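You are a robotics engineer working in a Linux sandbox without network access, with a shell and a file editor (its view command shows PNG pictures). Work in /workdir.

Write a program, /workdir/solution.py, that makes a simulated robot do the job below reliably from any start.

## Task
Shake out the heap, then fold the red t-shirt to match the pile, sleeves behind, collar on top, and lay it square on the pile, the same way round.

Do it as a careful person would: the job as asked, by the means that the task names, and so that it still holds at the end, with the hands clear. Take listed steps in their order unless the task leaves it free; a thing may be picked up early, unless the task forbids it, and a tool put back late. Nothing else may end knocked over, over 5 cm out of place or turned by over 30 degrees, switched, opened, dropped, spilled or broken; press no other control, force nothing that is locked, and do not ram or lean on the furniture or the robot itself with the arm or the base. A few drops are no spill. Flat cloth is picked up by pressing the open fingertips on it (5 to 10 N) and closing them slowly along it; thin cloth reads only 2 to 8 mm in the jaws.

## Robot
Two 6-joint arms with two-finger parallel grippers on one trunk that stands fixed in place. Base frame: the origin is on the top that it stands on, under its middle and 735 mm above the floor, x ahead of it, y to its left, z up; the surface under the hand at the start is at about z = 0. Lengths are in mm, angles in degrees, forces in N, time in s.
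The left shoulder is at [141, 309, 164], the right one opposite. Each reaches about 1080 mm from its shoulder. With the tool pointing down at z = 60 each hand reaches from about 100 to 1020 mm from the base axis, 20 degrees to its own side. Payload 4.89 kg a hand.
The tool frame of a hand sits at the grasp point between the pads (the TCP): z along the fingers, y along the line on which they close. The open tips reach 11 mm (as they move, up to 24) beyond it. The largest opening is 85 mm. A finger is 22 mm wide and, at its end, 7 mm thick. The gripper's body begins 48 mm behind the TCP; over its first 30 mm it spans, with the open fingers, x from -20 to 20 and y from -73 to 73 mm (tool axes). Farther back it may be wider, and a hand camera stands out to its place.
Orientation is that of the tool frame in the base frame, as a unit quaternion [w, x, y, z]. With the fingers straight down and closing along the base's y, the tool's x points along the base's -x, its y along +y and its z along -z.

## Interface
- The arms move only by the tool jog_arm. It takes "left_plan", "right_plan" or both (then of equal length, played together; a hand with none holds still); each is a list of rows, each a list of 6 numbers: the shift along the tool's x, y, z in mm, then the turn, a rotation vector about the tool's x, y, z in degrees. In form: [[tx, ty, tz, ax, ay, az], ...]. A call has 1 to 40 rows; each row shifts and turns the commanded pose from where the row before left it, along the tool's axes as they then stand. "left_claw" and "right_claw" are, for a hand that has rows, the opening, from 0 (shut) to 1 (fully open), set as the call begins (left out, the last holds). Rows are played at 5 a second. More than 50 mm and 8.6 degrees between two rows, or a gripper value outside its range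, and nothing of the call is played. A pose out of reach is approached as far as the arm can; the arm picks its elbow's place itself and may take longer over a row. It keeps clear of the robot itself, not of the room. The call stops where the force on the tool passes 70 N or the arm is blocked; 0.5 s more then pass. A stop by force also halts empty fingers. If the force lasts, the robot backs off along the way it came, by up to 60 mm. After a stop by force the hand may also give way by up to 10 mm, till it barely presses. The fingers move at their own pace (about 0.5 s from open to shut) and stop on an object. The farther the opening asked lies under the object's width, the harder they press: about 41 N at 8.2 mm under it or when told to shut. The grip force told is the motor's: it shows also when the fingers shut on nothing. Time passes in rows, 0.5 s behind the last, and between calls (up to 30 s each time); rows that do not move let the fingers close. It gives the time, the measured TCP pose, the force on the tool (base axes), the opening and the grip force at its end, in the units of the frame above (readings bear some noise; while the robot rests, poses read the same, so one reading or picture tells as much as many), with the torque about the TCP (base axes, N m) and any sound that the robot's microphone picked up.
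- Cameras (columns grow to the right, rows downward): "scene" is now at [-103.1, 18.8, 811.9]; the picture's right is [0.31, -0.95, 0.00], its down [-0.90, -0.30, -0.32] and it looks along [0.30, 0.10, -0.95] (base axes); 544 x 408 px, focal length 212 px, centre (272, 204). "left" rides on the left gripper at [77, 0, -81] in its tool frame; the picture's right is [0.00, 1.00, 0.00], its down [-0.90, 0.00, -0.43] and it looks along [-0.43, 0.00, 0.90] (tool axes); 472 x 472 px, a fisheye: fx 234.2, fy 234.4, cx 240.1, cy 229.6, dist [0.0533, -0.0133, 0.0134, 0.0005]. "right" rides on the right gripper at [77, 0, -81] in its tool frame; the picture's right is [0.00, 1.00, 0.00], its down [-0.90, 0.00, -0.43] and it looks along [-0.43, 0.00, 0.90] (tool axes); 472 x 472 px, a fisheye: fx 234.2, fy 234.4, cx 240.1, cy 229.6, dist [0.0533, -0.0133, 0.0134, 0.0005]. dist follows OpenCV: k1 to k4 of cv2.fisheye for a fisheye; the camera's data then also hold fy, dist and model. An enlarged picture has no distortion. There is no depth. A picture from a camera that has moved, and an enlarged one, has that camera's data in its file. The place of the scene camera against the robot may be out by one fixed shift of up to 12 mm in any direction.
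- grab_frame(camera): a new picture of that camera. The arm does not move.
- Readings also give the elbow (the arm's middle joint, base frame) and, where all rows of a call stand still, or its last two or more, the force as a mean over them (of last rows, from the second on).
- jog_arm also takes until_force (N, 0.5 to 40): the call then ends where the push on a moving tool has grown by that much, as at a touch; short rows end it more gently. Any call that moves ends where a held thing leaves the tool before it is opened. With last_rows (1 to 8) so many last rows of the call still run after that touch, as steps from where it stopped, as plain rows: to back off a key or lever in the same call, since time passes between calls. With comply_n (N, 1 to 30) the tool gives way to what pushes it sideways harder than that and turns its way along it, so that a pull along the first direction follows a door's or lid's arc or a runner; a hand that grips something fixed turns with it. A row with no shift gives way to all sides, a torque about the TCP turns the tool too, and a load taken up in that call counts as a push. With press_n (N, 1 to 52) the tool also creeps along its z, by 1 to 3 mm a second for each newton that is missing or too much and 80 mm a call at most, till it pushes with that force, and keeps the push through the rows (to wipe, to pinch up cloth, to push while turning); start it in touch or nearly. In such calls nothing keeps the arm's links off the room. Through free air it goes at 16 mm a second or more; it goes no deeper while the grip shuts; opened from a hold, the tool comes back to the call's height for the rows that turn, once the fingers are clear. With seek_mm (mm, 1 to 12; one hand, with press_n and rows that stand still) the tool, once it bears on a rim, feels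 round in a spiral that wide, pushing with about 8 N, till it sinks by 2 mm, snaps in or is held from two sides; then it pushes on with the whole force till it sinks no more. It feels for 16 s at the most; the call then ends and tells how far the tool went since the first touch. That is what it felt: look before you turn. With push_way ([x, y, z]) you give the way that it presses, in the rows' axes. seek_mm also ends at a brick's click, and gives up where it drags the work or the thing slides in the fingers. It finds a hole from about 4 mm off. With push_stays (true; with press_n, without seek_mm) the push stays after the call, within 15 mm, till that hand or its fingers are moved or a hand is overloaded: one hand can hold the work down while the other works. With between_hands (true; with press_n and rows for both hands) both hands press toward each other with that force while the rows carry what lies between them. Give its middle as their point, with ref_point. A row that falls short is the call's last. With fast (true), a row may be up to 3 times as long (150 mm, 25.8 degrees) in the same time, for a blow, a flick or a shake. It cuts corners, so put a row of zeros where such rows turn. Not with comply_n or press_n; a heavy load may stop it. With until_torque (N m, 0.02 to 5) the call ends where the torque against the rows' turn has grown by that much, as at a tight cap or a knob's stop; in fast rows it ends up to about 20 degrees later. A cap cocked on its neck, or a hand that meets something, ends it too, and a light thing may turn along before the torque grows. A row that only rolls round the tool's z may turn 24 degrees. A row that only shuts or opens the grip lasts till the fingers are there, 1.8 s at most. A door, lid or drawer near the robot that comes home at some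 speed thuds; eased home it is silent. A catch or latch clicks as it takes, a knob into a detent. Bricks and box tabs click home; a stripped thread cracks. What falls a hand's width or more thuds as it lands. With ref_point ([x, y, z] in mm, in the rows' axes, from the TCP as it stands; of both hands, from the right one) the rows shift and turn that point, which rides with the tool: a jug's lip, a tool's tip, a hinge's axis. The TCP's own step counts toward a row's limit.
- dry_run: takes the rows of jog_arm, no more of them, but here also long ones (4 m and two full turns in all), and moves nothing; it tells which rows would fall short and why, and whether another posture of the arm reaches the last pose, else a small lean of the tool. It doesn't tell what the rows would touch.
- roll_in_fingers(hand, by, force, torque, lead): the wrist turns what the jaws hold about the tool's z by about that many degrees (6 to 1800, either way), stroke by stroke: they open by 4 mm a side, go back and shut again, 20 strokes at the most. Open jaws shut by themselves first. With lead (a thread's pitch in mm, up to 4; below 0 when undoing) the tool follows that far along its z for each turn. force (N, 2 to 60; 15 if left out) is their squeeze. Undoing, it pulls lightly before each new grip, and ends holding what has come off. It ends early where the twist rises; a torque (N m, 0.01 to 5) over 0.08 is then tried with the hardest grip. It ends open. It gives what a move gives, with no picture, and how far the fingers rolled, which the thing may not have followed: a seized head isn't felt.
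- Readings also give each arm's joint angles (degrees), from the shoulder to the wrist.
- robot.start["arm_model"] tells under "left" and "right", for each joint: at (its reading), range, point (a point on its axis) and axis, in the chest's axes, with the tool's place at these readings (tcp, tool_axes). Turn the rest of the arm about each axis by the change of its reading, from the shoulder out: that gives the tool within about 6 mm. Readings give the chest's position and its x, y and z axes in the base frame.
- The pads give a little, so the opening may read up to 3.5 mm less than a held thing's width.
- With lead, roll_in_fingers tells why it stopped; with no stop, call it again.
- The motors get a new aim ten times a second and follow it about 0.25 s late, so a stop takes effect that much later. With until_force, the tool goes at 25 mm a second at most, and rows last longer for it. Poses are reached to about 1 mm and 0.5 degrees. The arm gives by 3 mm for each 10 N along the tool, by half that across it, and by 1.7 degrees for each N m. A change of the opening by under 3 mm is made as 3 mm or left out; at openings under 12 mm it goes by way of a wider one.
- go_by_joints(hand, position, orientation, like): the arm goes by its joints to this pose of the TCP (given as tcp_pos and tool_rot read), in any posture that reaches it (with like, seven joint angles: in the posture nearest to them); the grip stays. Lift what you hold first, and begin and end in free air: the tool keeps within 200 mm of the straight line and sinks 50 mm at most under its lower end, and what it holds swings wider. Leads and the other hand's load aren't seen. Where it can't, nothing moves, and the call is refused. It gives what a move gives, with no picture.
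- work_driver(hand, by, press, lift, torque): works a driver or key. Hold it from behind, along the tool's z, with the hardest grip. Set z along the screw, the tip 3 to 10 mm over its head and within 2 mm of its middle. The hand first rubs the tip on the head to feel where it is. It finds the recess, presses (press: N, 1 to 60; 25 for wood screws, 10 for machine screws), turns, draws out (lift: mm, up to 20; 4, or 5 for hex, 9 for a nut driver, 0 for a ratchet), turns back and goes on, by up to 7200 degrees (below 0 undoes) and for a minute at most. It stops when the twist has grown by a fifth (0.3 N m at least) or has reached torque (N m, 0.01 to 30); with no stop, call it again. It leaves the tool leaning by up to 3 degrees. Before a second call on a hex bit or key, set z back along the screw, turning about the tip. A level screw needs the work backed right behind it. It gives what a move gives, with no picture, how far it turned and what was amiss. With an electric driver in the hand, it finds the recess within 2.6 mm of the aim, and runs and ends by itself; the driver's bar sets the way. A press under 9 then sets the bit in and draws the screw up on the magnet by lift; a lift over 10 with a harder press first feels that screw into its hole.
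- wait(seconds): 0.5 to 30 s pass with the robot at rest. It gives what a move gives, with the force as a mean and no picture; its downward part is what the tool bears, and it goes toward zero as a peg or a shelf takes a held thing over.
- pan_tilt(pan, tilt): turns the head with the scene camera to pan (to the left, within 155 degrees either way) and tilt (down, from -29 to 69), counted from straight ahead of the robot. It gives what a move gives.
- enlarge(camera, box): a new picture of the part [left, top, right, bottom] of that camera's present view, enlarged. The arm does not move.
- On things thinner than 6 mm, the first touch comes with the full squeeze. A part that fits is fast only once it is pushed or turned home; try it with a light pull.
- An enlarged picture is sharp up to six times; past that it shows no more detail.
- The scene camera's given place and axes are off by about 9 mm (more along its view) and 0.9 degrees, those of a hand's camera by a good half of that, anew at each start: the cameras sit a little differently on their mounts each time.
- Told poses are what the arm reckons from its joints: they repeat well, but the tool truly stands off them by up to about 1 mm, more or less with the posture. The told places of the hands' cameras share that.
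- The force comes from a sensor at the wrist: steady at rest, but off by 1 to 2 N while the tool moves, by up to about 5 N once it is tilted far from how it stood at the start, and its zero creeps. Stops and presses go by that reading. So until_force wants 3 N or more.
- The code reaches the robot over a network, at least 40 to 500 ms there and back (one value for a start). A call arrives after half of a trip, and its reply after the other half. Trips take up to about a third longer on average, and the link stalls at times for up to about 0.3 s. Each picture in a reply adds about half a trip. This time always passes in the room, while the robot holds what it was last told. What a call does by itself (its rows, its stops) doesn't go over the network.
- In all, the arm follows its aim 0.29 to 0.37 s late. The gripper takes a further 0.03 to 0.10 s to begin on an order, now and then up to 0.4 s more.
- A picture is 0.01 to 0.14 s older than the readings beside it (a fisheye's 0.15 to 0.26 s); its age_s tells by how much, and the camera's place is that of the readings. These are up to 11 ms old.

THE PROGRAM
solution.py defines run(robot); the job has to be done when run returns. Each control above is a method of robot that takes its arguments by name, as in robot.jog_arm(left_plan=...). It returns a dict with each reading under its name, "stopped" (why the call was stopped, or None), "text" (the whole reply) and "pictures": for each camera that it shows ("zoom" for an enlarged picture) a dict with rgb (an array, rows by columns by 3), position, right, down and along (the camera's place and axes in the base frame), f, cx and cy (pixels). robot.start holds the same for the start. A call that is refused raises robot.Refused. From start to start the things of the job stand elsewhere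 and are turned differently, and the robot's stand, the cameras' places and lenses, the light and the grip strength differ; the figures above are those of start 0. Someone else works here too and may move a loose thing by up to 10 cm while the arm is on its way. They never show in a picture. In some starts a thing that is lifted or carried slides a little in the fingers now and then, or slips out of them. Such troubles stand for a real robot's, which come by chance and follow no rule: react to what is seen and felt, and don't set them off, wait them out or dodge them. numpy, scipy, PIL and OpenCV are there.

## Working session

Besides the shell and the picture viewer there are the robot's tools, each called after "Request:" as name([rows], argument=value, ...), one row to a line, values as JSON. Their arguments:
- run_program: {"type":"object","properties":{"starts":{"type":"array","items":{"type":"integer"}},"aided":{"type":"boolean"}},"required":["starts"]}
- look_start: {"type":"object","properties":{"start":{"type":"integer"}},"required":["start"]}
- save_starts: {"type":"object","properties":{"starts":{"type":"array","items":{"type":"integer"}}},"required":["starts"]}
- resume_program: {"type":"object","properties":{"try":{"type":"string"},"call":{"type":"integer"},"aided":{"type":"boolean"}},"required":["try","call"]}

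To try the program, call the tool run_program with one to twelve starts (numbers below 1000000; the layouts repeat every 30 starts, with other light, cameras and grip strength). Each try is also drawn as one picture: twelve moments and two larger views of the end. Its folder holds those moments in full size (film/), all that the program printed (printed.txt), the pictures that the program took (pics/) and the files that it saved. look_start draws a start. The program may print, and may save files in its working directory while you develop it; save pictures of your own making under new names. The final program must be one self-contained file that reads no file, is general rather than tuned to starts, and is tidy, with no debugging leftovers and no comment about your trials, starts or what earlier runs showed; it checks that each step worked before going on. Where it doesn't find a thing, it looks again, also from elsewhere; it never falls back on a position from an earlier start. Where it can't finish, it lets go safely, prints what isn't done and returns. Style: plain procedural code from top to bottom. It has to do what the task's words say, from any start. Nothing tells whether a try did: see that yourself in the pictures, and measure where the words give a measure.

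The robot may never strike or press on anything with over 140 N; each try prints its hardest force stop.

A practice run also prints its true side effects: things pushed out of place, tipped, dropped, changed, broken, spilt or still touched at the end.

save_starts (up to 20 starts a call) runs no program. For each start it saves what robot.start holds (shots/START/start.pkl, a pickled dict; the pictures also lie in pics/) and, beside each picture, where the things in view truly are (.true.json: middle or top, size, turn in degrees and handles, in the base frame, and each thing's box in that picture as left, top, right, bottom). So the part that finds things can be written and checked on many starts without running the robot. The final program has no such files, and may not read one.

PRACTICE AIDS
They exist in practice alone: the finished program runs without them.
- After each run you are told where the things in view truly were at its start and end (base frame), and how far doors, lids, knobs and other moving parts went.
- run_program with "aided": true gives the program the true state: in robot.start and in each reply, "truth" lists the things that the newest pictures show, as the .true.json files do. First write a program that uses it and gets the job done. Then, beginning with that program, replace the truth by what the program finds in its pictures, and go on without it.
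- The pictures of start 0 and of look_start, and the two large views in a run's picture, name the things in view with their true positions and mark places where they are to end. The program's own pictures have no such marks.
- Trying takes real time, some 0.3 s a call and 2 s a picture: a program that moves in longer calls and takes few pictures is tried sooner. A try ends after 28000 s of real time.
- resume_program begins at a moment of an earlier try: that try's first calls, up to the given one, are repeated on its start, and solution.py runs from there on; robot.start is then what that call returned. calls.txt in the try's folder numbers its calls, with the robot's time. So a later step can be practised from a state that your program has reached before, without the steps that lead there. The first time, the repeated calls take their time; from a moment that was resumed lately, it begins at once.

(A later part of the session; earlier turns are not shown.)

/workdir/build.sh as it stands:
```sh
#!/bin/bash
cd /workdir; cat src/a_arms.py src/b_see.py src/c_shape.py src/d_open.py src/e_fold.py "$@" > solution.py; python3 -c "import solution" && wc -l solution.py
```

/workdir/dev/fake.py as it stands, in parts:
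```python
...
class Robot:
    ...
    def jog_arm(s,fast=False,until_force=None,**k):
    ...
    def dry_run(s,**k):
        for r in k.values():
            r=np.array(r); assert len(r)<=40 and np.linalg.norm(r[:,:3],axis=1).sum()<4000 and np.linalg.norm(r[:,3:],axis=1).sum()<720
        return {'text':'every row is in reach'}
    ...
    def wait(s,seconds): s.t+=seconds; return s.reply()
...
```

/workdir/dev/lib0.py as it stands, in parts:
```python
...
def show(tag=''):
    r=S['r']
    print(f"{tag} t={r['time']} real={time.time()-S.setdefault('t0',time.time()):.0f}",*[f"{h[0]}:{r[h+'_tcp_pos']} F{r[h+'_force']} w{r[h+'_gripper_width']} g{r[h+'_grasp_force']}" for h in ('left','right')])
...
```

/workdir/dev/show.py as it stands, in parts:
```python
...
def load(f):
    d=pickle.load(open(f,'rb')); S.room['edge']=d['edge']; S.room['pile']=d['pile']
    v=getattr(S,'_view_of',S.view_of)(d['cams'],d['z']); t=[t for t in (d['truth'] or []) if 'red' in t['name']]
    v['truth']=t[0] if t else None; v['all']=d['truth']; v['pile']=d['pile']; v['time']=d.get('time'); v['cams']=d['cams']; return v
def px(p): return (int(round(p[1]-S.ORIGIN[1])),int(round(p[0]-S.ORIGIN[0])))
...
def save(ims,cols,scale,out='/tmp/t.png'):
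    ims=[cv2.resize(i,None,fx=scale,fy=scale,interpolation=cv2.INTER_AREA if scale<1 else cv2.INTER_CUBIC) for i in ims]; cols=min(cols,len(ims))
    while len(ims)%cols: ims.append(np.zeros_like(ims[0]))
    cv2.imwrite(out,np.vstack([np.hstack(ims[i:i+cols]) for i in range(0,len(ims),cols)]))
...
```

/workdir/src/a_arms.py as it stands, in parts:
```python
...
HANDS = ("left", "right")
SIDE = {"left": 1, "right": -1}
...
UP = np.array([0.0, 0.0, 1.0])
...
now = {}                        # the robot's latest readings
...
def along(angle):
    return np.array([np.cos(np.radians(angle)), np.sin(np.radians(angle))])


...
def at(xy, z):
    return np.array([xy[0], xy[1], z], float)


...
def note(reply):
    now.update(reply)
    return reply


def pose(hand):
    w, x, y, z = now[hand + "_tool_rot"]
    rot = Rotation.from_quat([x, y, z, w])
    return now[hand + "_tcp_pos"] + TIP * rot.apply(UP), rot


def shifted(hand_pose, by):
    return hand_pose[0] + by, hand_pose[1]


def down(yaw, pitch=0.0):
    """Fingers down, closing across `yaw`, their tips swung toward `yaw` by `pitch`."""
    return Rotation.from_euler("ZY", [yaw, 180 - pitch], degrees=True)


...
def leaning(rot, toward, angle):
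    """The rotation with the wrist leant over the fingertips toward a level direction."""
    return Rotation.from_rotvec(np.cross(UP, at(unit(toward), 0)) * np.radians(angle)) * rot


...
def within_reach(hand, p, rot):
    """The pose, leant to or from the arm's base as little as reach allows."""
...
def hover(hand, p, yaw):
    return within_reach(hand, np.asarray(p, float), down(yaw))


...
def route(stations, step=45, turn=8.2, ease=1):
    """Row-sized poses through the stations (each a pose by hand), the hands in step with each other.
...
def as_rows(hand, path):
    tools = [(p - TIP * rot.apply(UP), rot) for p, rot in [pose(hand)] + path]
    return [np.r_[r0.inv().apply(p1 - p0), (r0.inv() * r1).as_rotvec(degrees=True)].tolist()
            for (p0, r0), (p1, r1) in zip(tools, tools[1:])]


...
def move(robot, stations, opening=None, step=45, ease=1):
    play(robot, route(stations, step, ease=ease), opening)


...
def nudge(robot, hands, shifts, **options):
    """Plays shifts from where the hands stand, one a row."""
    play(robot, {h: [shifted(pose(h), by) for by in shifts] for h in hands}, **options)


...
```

View /tmp/t.png

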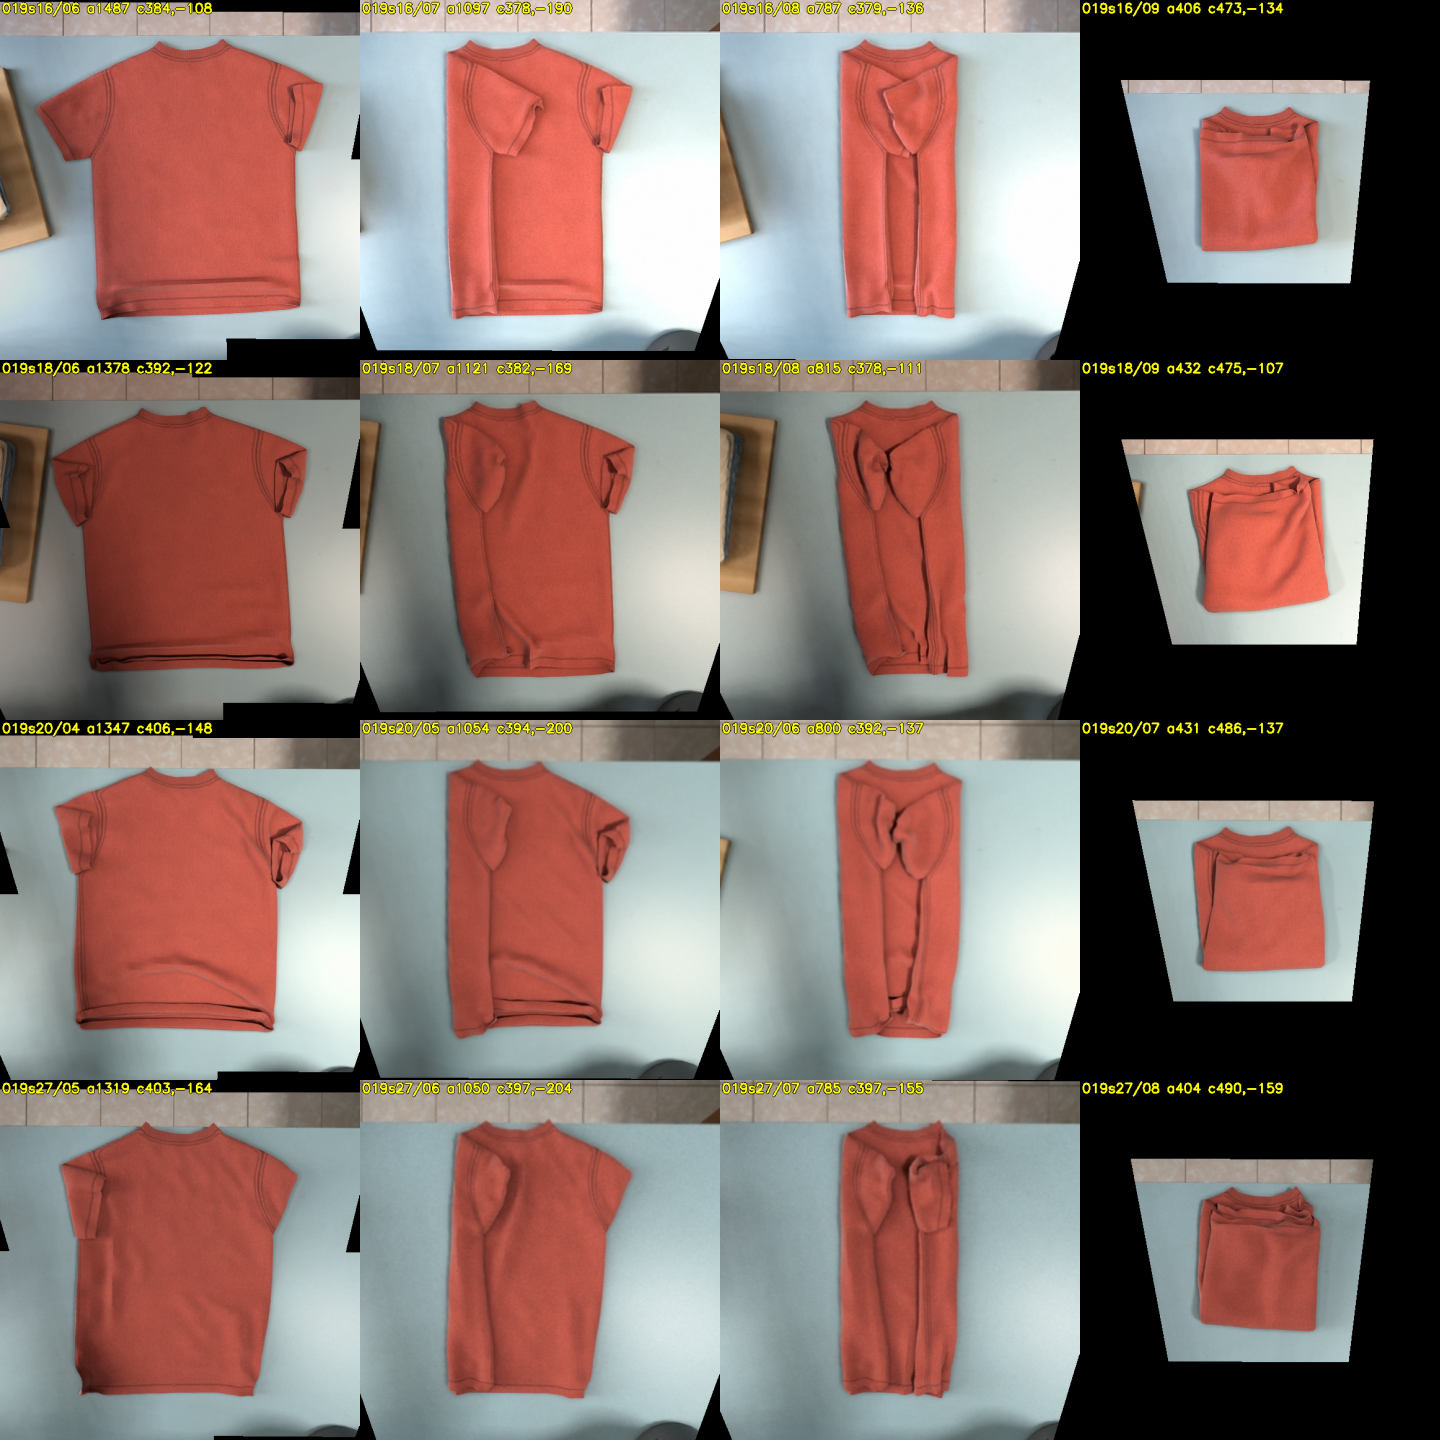

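View /tmp/u.png

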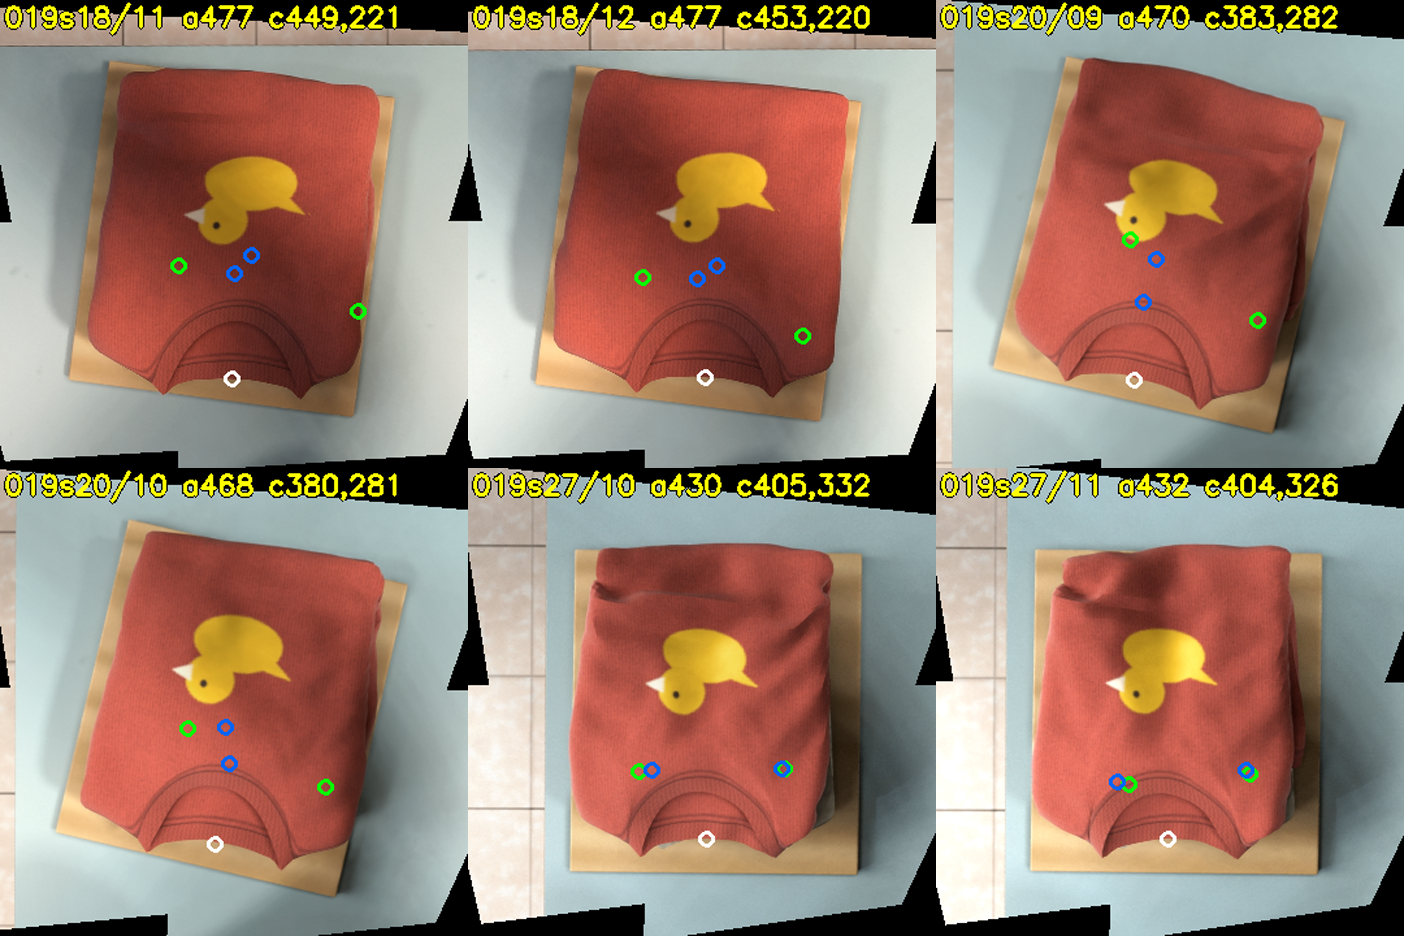

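```bash
cd /workdir/runs && grep -n -A8 'lay_on_pile' 019_start16/printed.txt | head -12; tail -32 019_start21/calls.txt | cut -c1-260 | head -18; echo; grep -n 'stopped\|left the tool' 019_start17/calls.txt | cut -c1-220; ls 019_start17
```

```text
54:[302s/2709] lay_on_pile
55-[308s/2798]   release l:[276, 281, 276] Fz0.6 w7.5 g8.9 r:[316, 137, 286] Fz-1.0 w7.5 g29.8
56-[314s/2867] view 11 area 283 front False open 0.23 top 75.0
57-[314s/2867] off pile [-173.  -14.  109.   61.]
58-[325s/2917]   release l:[286, 273, 60] Fz0.6 w3.2 g33.5 r:[358, 115, 58] Fz1.6 w0.0 g25.5
59-[333s/2981]   release l:[286, 273, 58] Fz-0.2 w3.6 g33.7 r:[357, 116, 57] Fz1.6 w0.0 g24.9
60-[336s/3006] put_down
61-[336s/3006]   release 
62-not done: the fingers get no hold on the cloth
106 198.0 s jog_arm
107 198.1 s grab_frame
108 201.7 s jog_arm
109 201.8 s grab_frame
110 202.2 s enlarge
111 202.5 s dry_run
112 206.7 s jog_arm
113 208.1 s jog_arm
114 210.0 s jog_arm
115 212.6 s jog_arm
116 215.8 s jog_arm
117 217.4 s jog_arm
118 221.1 s jog_arm
119 224.7 s jog_arm
120 224.8 s grab_frame
121 225.2 s enlarge
122 225.4 s enlarge
123 225.7 s enlarge

calls.txt
film
film.png
pics
printed.txt
solution.py
view01.pkl
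view02.pkl
view03.pkl
view04.pkl
view05.pkl
view06.pkl
view07.pkl
view08.pkl
view09.pkl
```

View /workdir/runs/019_start17/film.png

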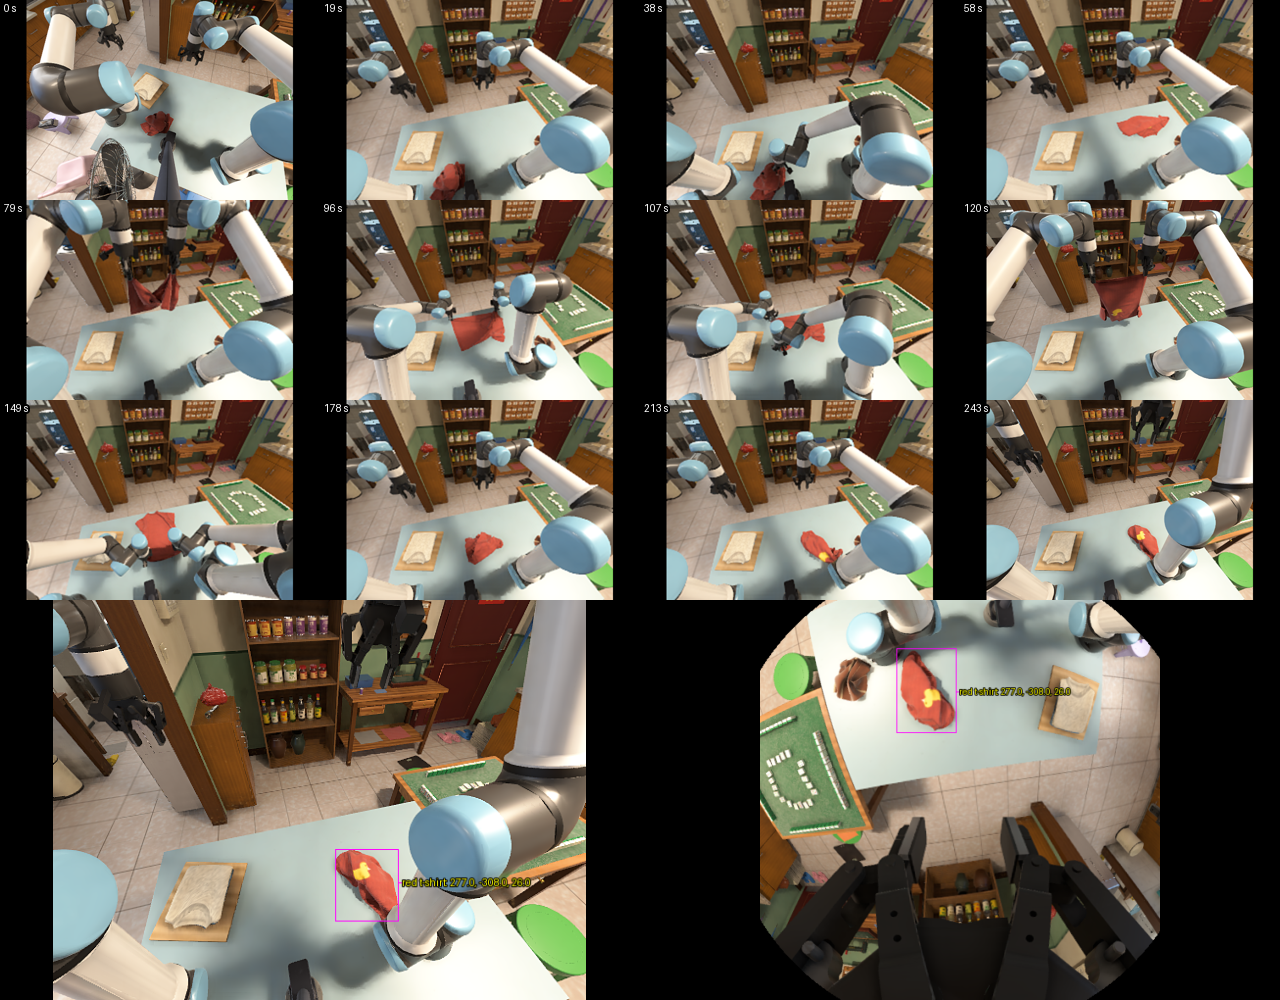

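```bash
cd /workdir/runs && python3 - <<'E'
import sys; sys.path.insert(0,'/workdir/dev')
import show,cv2,numpy as np
S=show.S
ims=[]
for k in range(4,10):
    v=show.load(f'019_start17/view{k:02d}.pkl'); t=v['truth']; print(k,t['own_corners'],t['neck'])
    im=np.ascontiguousarray(np.uint8(np.clip(v['plan'],0,255))[...,::-1])
    for j,c in enumerate(t['own_corners']): cv2.circle(im,show.px(c),5,(0,255,0) if j<2 else (255,100,0),2)
    cv2.circle(im,show.px((202,-277)),12,(0,255,255),1)
    ims.append(np.ascontiguousarray(im[150:720,280:850][::-1,::-1]))
show.save(ims,3,0.8)
E
cat 019_start17/printed.txt | sed -n 18,30p | cut -c1-200
```

```text
4 [[186.0, -274.0, 2.0], [193.0, 1.0, 5.0], [540.0, 9.0, 3.0], [552.0, -290.0, 7.0]] [600.0, -144.0, 3.0]
5 [[250.0, -272.0, 9.0], [467.0, -211.0, 41.0], [494.0, 13.0, 1.0], [523.0, -280.0, 6.0]] [575.0, -134.0, 4.0]
6 [[260.0, -255.0, 2.0], [330.0, -114.0, 2.0], [354.0, -18.0, 8.0], [376.0, -154.0, 22.0]] [167.0, -55.0, 9.0]
7 [[270.0, -256.0, 2.0], [382.0, -168.0, 2.0], [348.0, -3.0, 9.0], [201.0, -296.0, 12.0]] [244.0, -132.0, 15.0]
8 [[254.0, -248.0, 2.0], [349.0, -158.0, 2.0], [185.0, -273.0, 1.0], [167.0, -326.0, 61.0]] [163.0, -334.0, 4.0]
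9 [[268.0, -267.0, 4.0], [283.0, -326.0, 13.0], [374.0, -135.0, 34.0], [191.0, -235.0, 3.0]] [307.0, -173.0, 2.0]
[113s/888]   pinched l:[563, 57, 3] Fz9.6 w5.9 g3.1 r:[292, 9, 3] Fz10.2 w3.5 g25.8
[120s/1018]   span 288 [[439.0, -304.0, 483.0], [442.0, -21.0, 491.0], [420.0, -41.0, 164.0], [401.0, -301.0, 140.0]]
[130s/1122]   release l:[209, 4, 7] Fz0.5 w3.1 g26.3 r:[210, -285, 7] Fz2.2 w3.5 g26.4
[135s/1142] view 4 area 1249 front False open 0.82 top 27.0
[135s/1142] hang_by_hem
[149s/1200]   pinched l:[208, 5, 3] Fz10.5 w6.6 g3.0 r:[202, -277, 6] Fz13.2 w3.5 g19.5
trying again: stopped in row 8 (right hand): the held thing left the tool; the commanded pose is now the measured one
[151s/1223] put_down
[156s/1258]   release l:[460, -189, 40] Fz0.5 w3.5 g25.8 r:[460, -520, 250] Fz-0.1 w0.0 g20.7
[161s/1285] view 5 area 662 front False open 0.45 top 58.0
[161s/1285] hang_by_two
[170s/1317]   pinched l:[575, -82, 3] Fz11.3 w2.3 g26.0 r:[510, -303, 5] Fz17.5 w3.1 g26.0
trying again: stopped in row 15 (right hand): the held thing left the tool; the commanded pose is now the measured one
```

View /tmp/t.png

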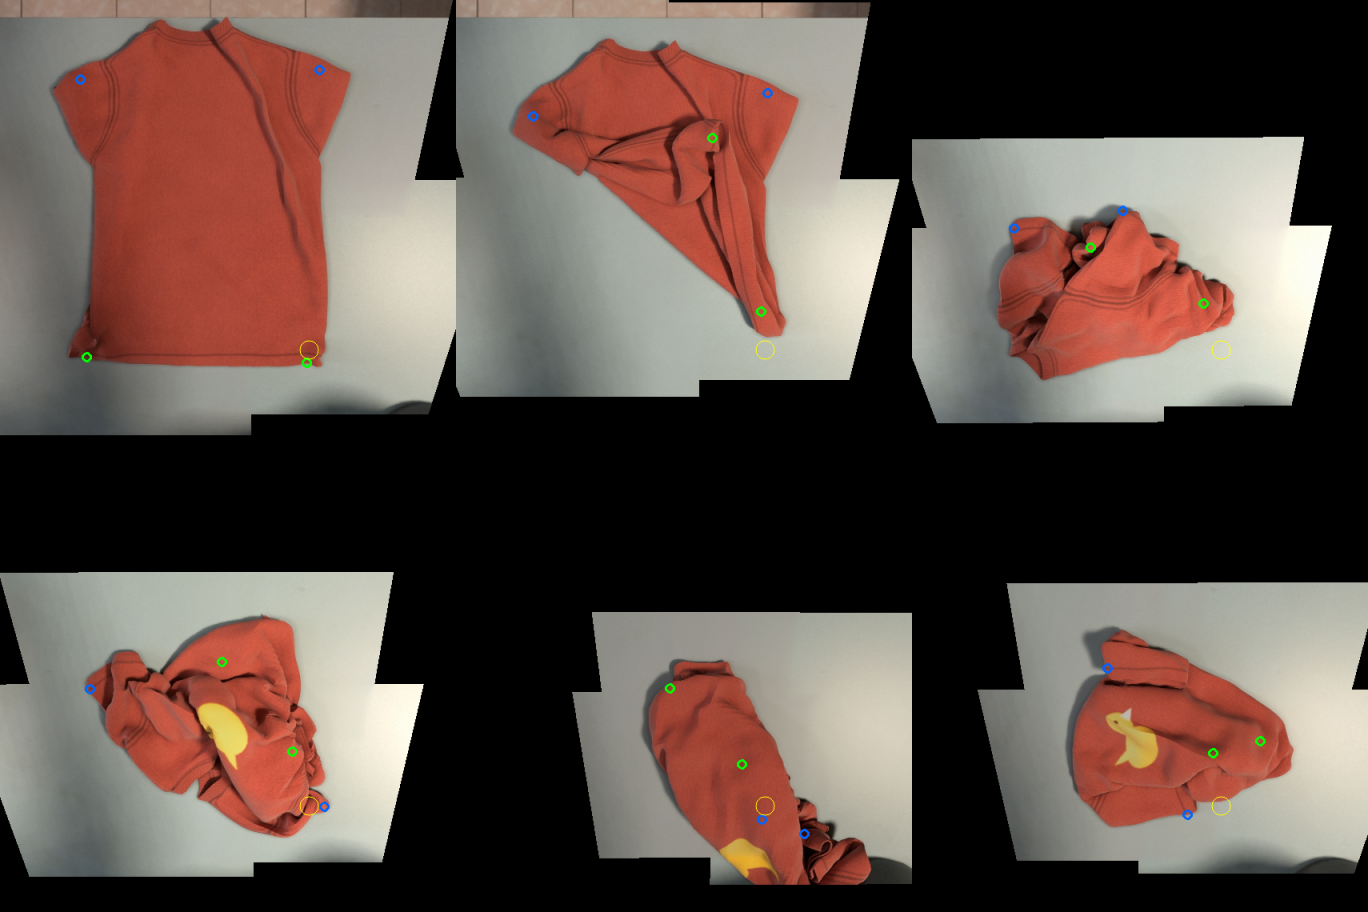

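```bash
cd /workdir/runs && grep -l press_n */solution.py; grep -h -B3 -A6 'press_n' $(grep -l press_n */solution.py | tail -1) | head -40; for f in $(grep -l press_n */solution.py); do d=$(dirname $f); echo == $d; head -c 900 $d/printed.txt; done | head -70
```

```text
(no output)
```

```bash
cd /workdir/runs && cat 019_start*/printed.txt | grep pinched | grep -oE '[lr]:\[[^]]*\] Fz[-0-9.]* w[0-9.]* g[0-9.]*' | sed -E 's/[][,]/ /g; s/Fz| w| g/ /g' | awk '{print $4,$5,$6,$7}' | python3 -c "
import sys,numpy as np
a=np.loadtxt(sys.stdin); print(len(a)); print('Fz pct',np.percentile(a[:,1],[5,25,50,75,95,100])); print('low g',np.mean(a[:,3]<16)); lo=a[:,3]<16; print('w low',np.percentile(a[lo,2],[5,50,95]),'w normal',np.percentile(a[~lo,2],[5,50,95]))"; sed -n 60,80p 019_start17/calls.txt; sed -n 58,66p 019_start16/printed.txt >/dev/null; grep -n '' 019_start16/calls.txt | sed -n 143,152p
```

```text
175
Fz pct [ 6.7   9.55 11.3  13.25 21.11 53.  ]
low g 0.22857142857142856
w low [2.795 5.2   7.625] w normal [2.  3.1 7.3]
60 101.8 s enlarge
61 102.6 s dry_run
62 106.0 s jog_arm
63 107.4 s jog_arm
64 113.1 s jog_arm
65 117.7 s jog_arm
66 118.7 s jog_arm
67 119.7 s jog_arm
68 119.7 s grab_frame
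69 121.6 s jog_arm
70 125.3 s jog_arm
71 129.7 s jog_arm
72 131.9 s jog_arm
73 135.3 s jog_arm
74 135.4 s grab_frame
75 135.6 s enlarge
76 135.7 s enlarge
77 135.9 s enlarge
78 136.0 s enlarge
79 136.8 s dry_run
80 140.8 s jog_arm
143:143 287.4 s enlarge
144:144 288.0 s dry_run
145:145 292.1 s jog_arm
146:146 293.7 s jog_arm
147:147 299.6 s jog_arm
148:148 302.3 s jog_arm
149:149 306.1 s jog_arm
150:150 307.6 s jog_arm
151:151 310.3 s jog_arm
152:152 313.9 s jog_arm
```

```bash
cd /workdir/runs && python3 ../dev/show.py 019_start23/view0{3,4,5,8}.pkl 019_start25/view0{3,4,6,8}.pkl 019_start26/view0{3,4,5,8}.pkl 019_start19/view0{4,6}.pkl 019_start22/view{09,11}.pkl -c 4 -s 0.62 -o /tmp/t.png
```

```text
(no output)
```

View /tmp/t.png

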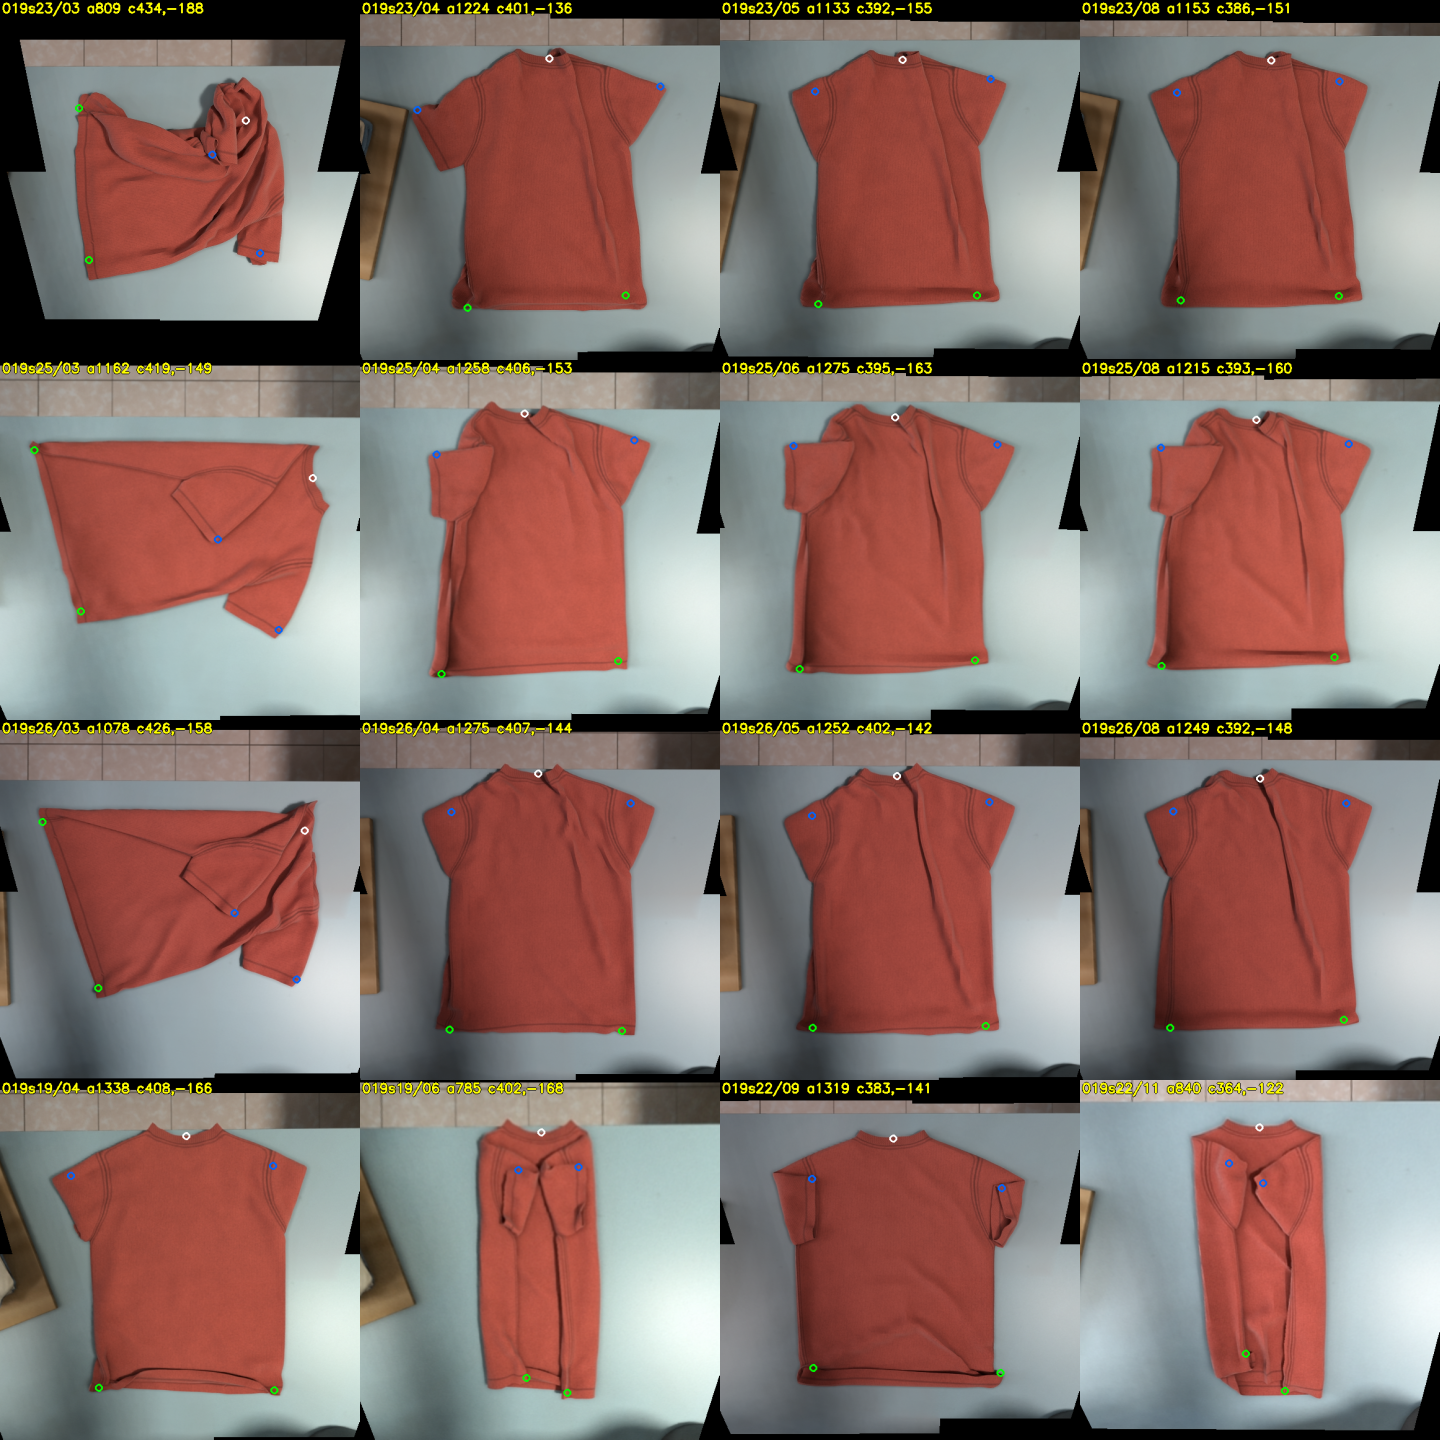

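```bash
cd /workdir/runs && python3 - <<'E'
import sys; sys.path.insert(0,'/workdir/dev')
import show,cv2,numpy as np
S=show.S
L=[(16,4),(16,6),(17,4),(21,4),(23,4),(23,6),(25,4),(25,7),(26,4),(26,7),(18,4),(18,6),(19,4),(20,4),(22,5),(22,7),(22,9),(27,5)]
ims=[]
for s,k in L:
    v=show.load(f'019_start{s}/view{k:02d}.pkl'); t=v['truth']
    im=np.ascontiguousarray(np.uint8(np.clip(v['plan']*1.2,0,255))[...,::-1])
    for j,c in enumerate(t['own_corners']): cv2.circle(im,show.px(c),3,(0,255,0),1)
    y=int(np.mean([c[1] for c in t['own_corners'][:2]])+740)
    im=np.ascontiguousarray(im[235:375,y-185:y+185][::-1,::-1]); cv2.putText(im,f'{s}/{k}',(150,12),0,0.45,(0,255,255),1); ims.append(im)
show.save(ims,3,1.3)
E
```

```text
(no output)
```

View /tmp/t.png

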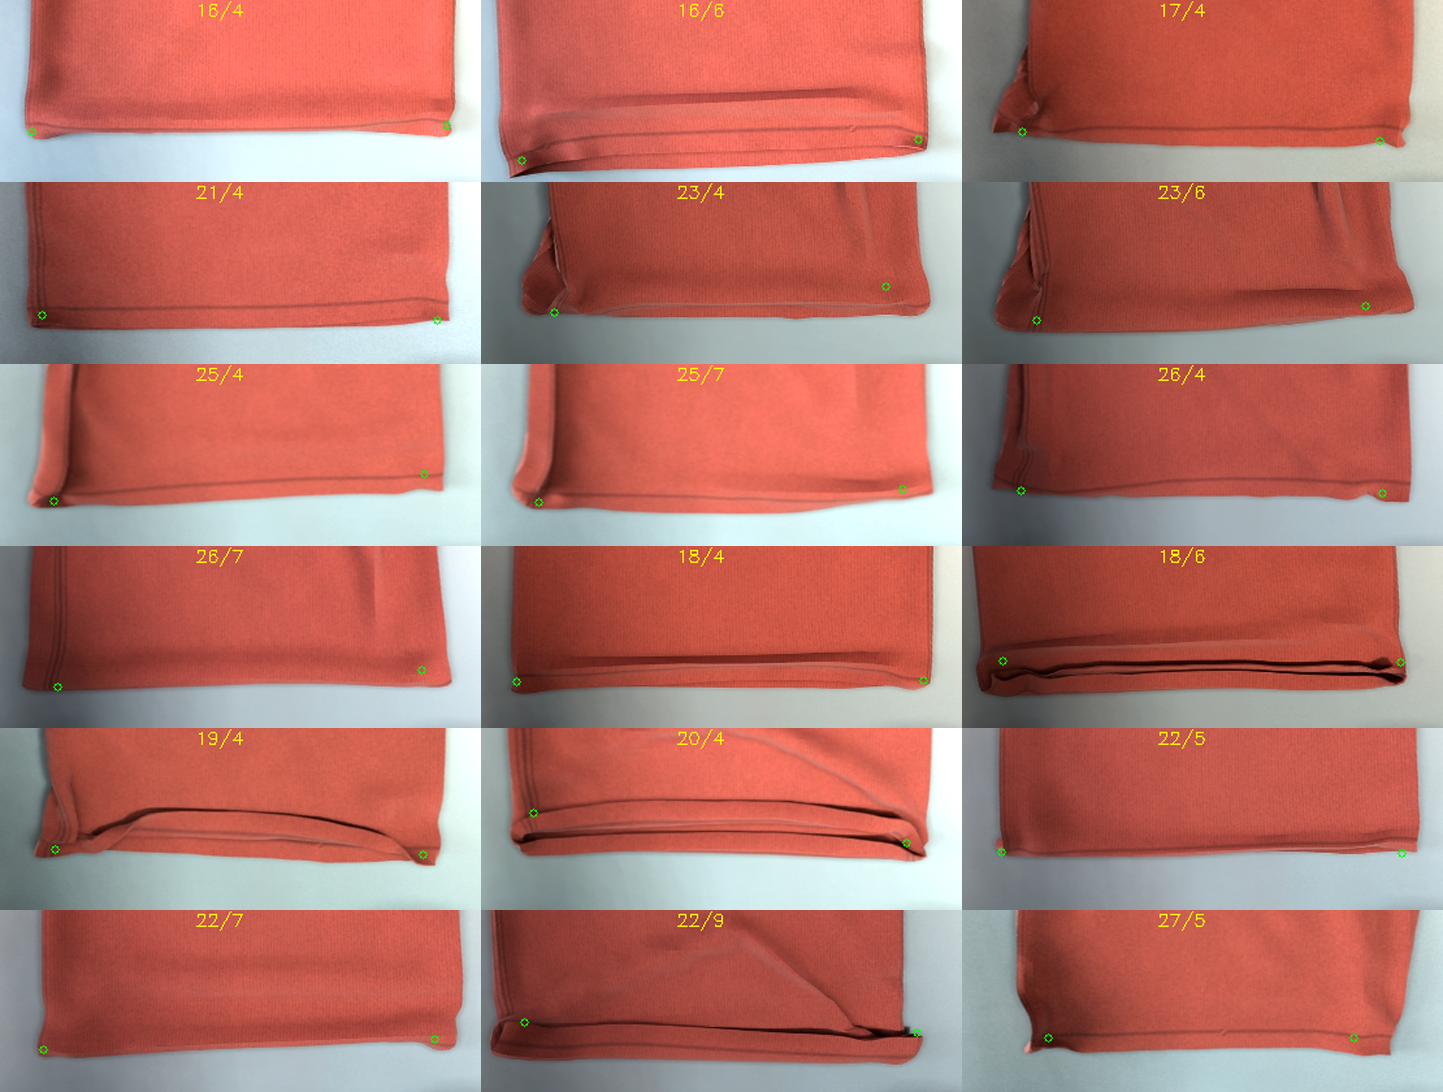

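```bash
cd /workdir/runs && ls 019_start25/pics | tail -8; python3 - <<'E'
import cv2,glob,numpy as np
fs=[sorted(glob.glob(f'019_start{k}/pics/*scene.png'))[i] for k,i in((25,-1),(25,-2),(16,-1),(26,-2))]
ims=[cv2.resize(cv2.imread(f)[90:290,170:400],None,fx=2,fy=2,interpolation=cv2.INTER_CUBIC) for f in fs]
a=cv2.imread('019_start25/film.png')[600:]
top=np.hstack(ims[:3]); a=cv2.resize(a,(top.shape[1],int(a.shape[0]*top.shape[1]/a.shape[1])))
cv2.imwrite('/tmp/u.png',np.vstack([top,a]))
E
```

```text
255_zoom.json
255_zoom.png
256_zoom.json
256_zoom.png
257_zoom.json
257_zoom.png
275_scene.json
275_scene.png
```

View /tmp/u.png

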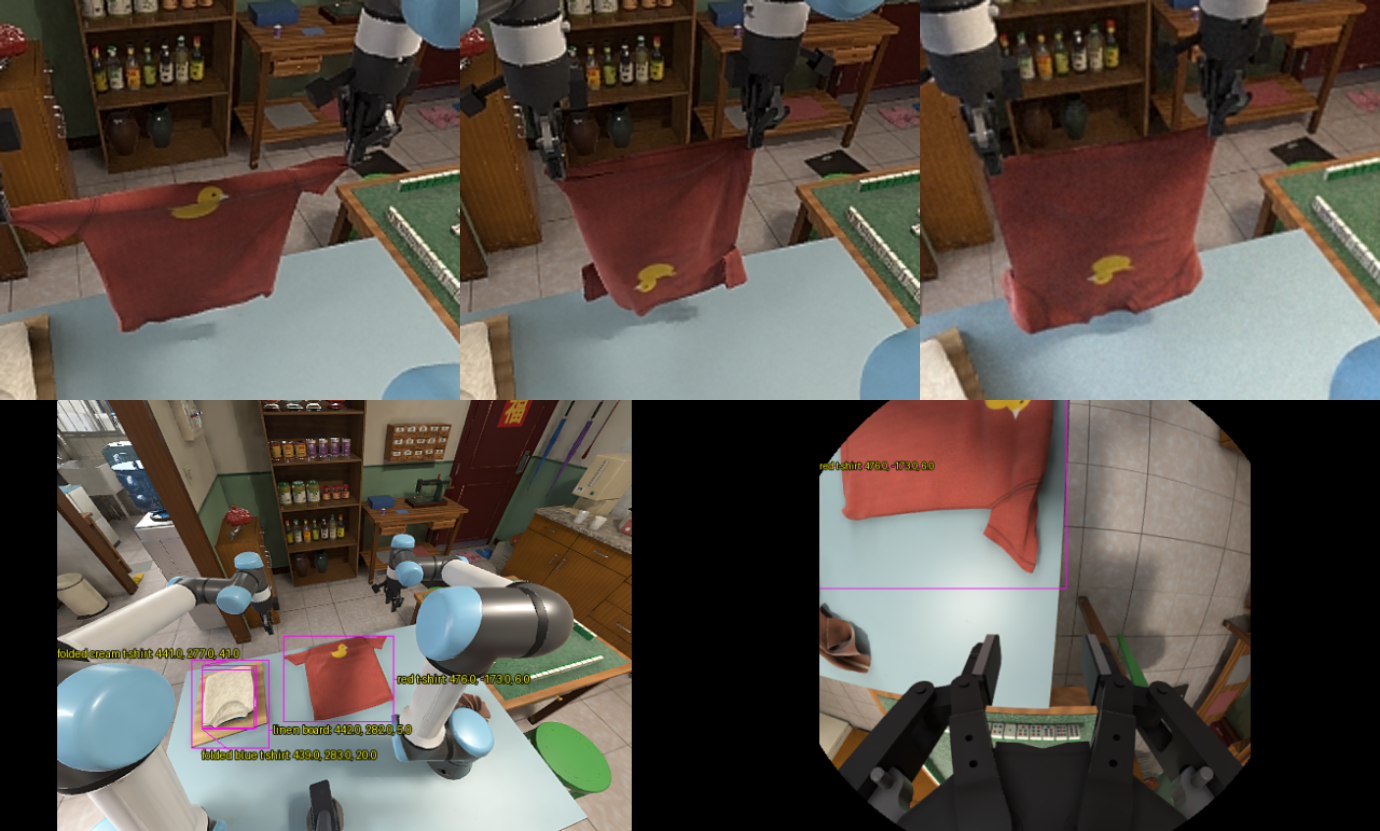

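```bash
cd /workdir && cat > src/z_probe.py <<'E'

import pickle,time
def run(robot):
    note(robot.start)
    def say(tag,t0): print(tag,round(now['time']-t0,1),'s',now['stopped'],*[f"{h[0]}:{np.round(pose(h)[0],1).tolist()} F{now[h+'_force']} w{now[h+'_gripper_width']} g{now[h+'_grasp_force']}" for h in HANDS])
    for pitch in (0,30):
        g={'left':(np.array([400.,-50,0]),down(90,-pitch)),'right':(np.array([400.,-350,0]),down(-90,-pitch))}
        move(robot,[{h:shifted(x,150*UP) for h,x in g.items()},{h:shifted(x,(10+11*np.sin(np.radians(pitch)))*UP) for h,x in g.items()}],34)
        say('near',now['time'])
        for n,claw in ((4,34),(3,34),(2,20),(2,0),(2,0)):
            t=now['time']; note(robot.jog_arm(left_plan=[[0]*6]*n,right_plan=[[0]*6]*n,left_claw=claw/85,right_claw=claw/85,press_n=7)); say(f'press {n} {claw}',t)
        print(now['text'][:600])
        t=now['time']; note(robot.wait(seconds=1)); say('wait',t)
        nudge(robot,HANDS,[20*UP,60*UP]); say('up',t)
    move(robot,[{'left':hover('left',(450,300,300),0),'right':hover('right',(450,-400,300),0)}],10)
    rng=np.random.default_rng(0); out=[]; t0=time.time()
    while len(out)<420 and time.time()-t0<600:
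        c=np.array([rng.uniform(230,560),rng.uniform(-420,330),rng.choice([30,70,280,480])]); a=rng.uniform(10,170) if rng.random()<.4 else rng.uniform(70,125); s=rng.uniform(120,320)
        try: st={h:within_reach(h,c+at(SIDE[h]*s/2*along(a),0),leaning(down(a+rng.choice([0,180,0,180,90,-90])+rng.normal(0,10)),along(rng.uniform(0,360)),rng.choice([0,0,15,30]))) for h in HANDS}
        except Trouble: continue
        paths=route([st],step=200,turn=45)
        try: t=robot.dry_run(**{h+'_plan':as_rows(h,p) for h,p in paths.items()})['text']
        except robot.Refused as e: continue
        out.append(({h:[(p,r.as_quat()) for p,r in paths[h]] for h in HANDS},t))
    pickle.dump(out,open('probe.pkl','wb')); print(len(out),time.time()-t0)
E
./build.sh src/z_probe.py
```

```text
971 solution.py
```

Request:
run_program(starts=[28], aided=true)

```text
start 28: the program ran to its end; ended at 163 s after 437 calls; force stops 0; side effects: none; picture: runs/020_start28/film.png
truly, at the start (base frame, mm): red t-shirt middle [123.0, 129.0, 32.0], its own corners (two of the hem, then the upper outer ends) [[44.0, 125.0, 1.0], [116.0, 134.0, 1.0], [172.0, 31.0, 1.0], [68.0, 206.0, 1.0]], the middle of its top edge [207.0, 107.0, 5.0], 21% lying open; folded cream t-shirt middle [377.0, 200.0, 41.0], turned 96.0 degrees; folded blue t-shirt middle [375.0, 204.0, 20.0], turned 94.0 degrees; linen board middle [378.0, 205.0, 5.0], turned 95.0 degrees
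truly, at the end (base frame, mm): red t-shirt middle [123.0, 129.0, 32.0], its own corners (two of the hem, then the upper outer ends) [[44.0, 125.0, 1.0], [116.0, 134.0, 1.0], [172.0, 31.0, 1.0], [68.0, 206.0, 1.0]], the middle of its top edge [207.0, 107.0, 5.0], 21% lying open; folded cream t-shirt middle [377.0, 200.0, 41.0], turned 96.0 degrees; folded blue t-shirt middle [375.0, 204.0, 20.0], turned 94.0 degrees; linen board middle [378.0, 205.0, 5.0], turned 95.0 degrees
[399.4, -350.0, 0.9] F[-1.8, 0.0, 6.7] w0.0 g31.1
time: 12.4
left_tcp_pos: [399.4, -50.4, 23.8]
left_tool_rot: [0.001, -0.706, 0.708, -0.001]
left_force: [-1.5, 1.4, 6.4]
left_mean force: [-1.51, 1.32, 6.8]
left_moment: [-0.02, -0.07, 0.0]
left_gripper_width: 0.0
left_grasp_force: 33.8
left_joint angles: [40.9, 26.4, 0.0, 109.0, 135.4, 90.1, 130.8]
left_elbow: [198.0, 291.0, 545.0]
right_tcp_pos: [399.4, -350.0, 23.9]
right_tool_rot: [0.0, 0.706, 0.708, 0.0]
right_force: [-1.8, 0.0, 6.7]
right_mean force: [-1.73, -0.16, 7.04]
right_moment: [0.03, -0.02, 0.01]
right_gripper_width: 0.0
right_grasp_force: 31.1
right_joint angles: [-11.1, -0.3, 0
wait 1.8 s None l:[399.5, -50.4, 0.8] F[-1.5, 1.3, 6.5] w0.0 g33.9 r:[399.4, -350.0, 0.9] F[-1.8, -0.4, 7.0] w0.0 g31.1
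up 3.1 s None l:[399.3, -50.4, 58.7] F[0.0, -0.3, 0.0] w0.0 g33.8 r:[398.5, -350.0, 58.6] F[-0.1, -0.5, -0.2] w0.0 g31.0
near 0.0 s None l:[399.7, -50.3, 15.8] F[0.2, -0.4, -0.2] w34.0 g0.2 r:[400.9, -349.9, 15.9] F[-0.5, 0.7, 0.8] w34.0 g0.0
press 4 34 1.6 s None l:[399.2, -54.2, 7.4] F[0.1, -0.2, -0.6] w34.0 g0.0 r:[400.5, -345.4, 8.3] F[-0.3, -0.3, 0.6] w34.0 g0.1
press 3 34 1.5 s None l:[400.0, -56.2, 5.6] F[0.4, 3.7, 8.1] w34.0 g0.6 r:[400.6, -344.3, 5.5] F[-1.5, -3.6, 7.3] w34.0 g0.7
press 2 20 6.1 s None l:[400.4, -56.2, 6.2] F[0.4, 0.7, 7.5] w19.9 g0.0 r:[401.2, -344.0, 6.4] F[-2.1, -1.8, 6.8] w16.8 g0.0
press 2 0 1.9 s None l:[400.2, -56.2, 6.0] F[0.4, 3.9, 7.6] w0.0 g33.5 r:[401.3, -344.0, 6.2] F[-2.1, -2.0, 6.9] w0.0 g33.5
press 2 0 1.3 s None l:[400.2, -56.2, 6.0] F[0.8, 1.3, 7.4] w0.0 g32.8 r:[401.3, -344.0, 6.2] F[-2.3, -1.5, 7.1] w0.0 g33.1
time: 30.3
left_tcp_pos: [400.2, -44.6, 25.9]
left_tool_rot: [0.185, 0.683, -0.682, 0.185]
left_force: [0.8, 1.3, 7.4]
left_mean force: [0.93, 1.26, 7.32]
left_moment: [0.0, -0.05, -0.03]
left_gripper_width: 0.0
left_grasp_force: 32.8
left_joint angles: [29.1, 24.6, 0.0, 126.3, 166.8, 63.8, 122.8]
left_elbow: [212.1, 328.0, 550.1]
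right_tcp_pos: [401.2, -355.5, 26.1]
right_tool_rot: [-0.182, 0.685, 0.681, 0.184]
right_force: [-2.3, -1.5, 7.1]
right_mean force: [-2.11, -1.97, 6.82]
right_moment: [-0.17, -0.07, -0.13]
right_gripper_width: 0.0
right_grasp_force: 33.1
right_joint angles: [-32.3, 0
wait 1.8 s None l:[400.2, -56.2, 6.0] F[0.8, 1.2, 7.5] w0.0 g33.0 r:[401.3, -344.0, 6.2] F[-2.2, -2.0, 6.8] w0.0 g33.4
up 3.1 s None l:[400.1, -57.0, 62.7] F[0.0, 0.3, 0.0] w0.0 g33.3 r:[400.5, -342.7, 64.6] F[-0.5, 0.5, 0.4] w0.0 g34.1
420 311.53772830963135
```

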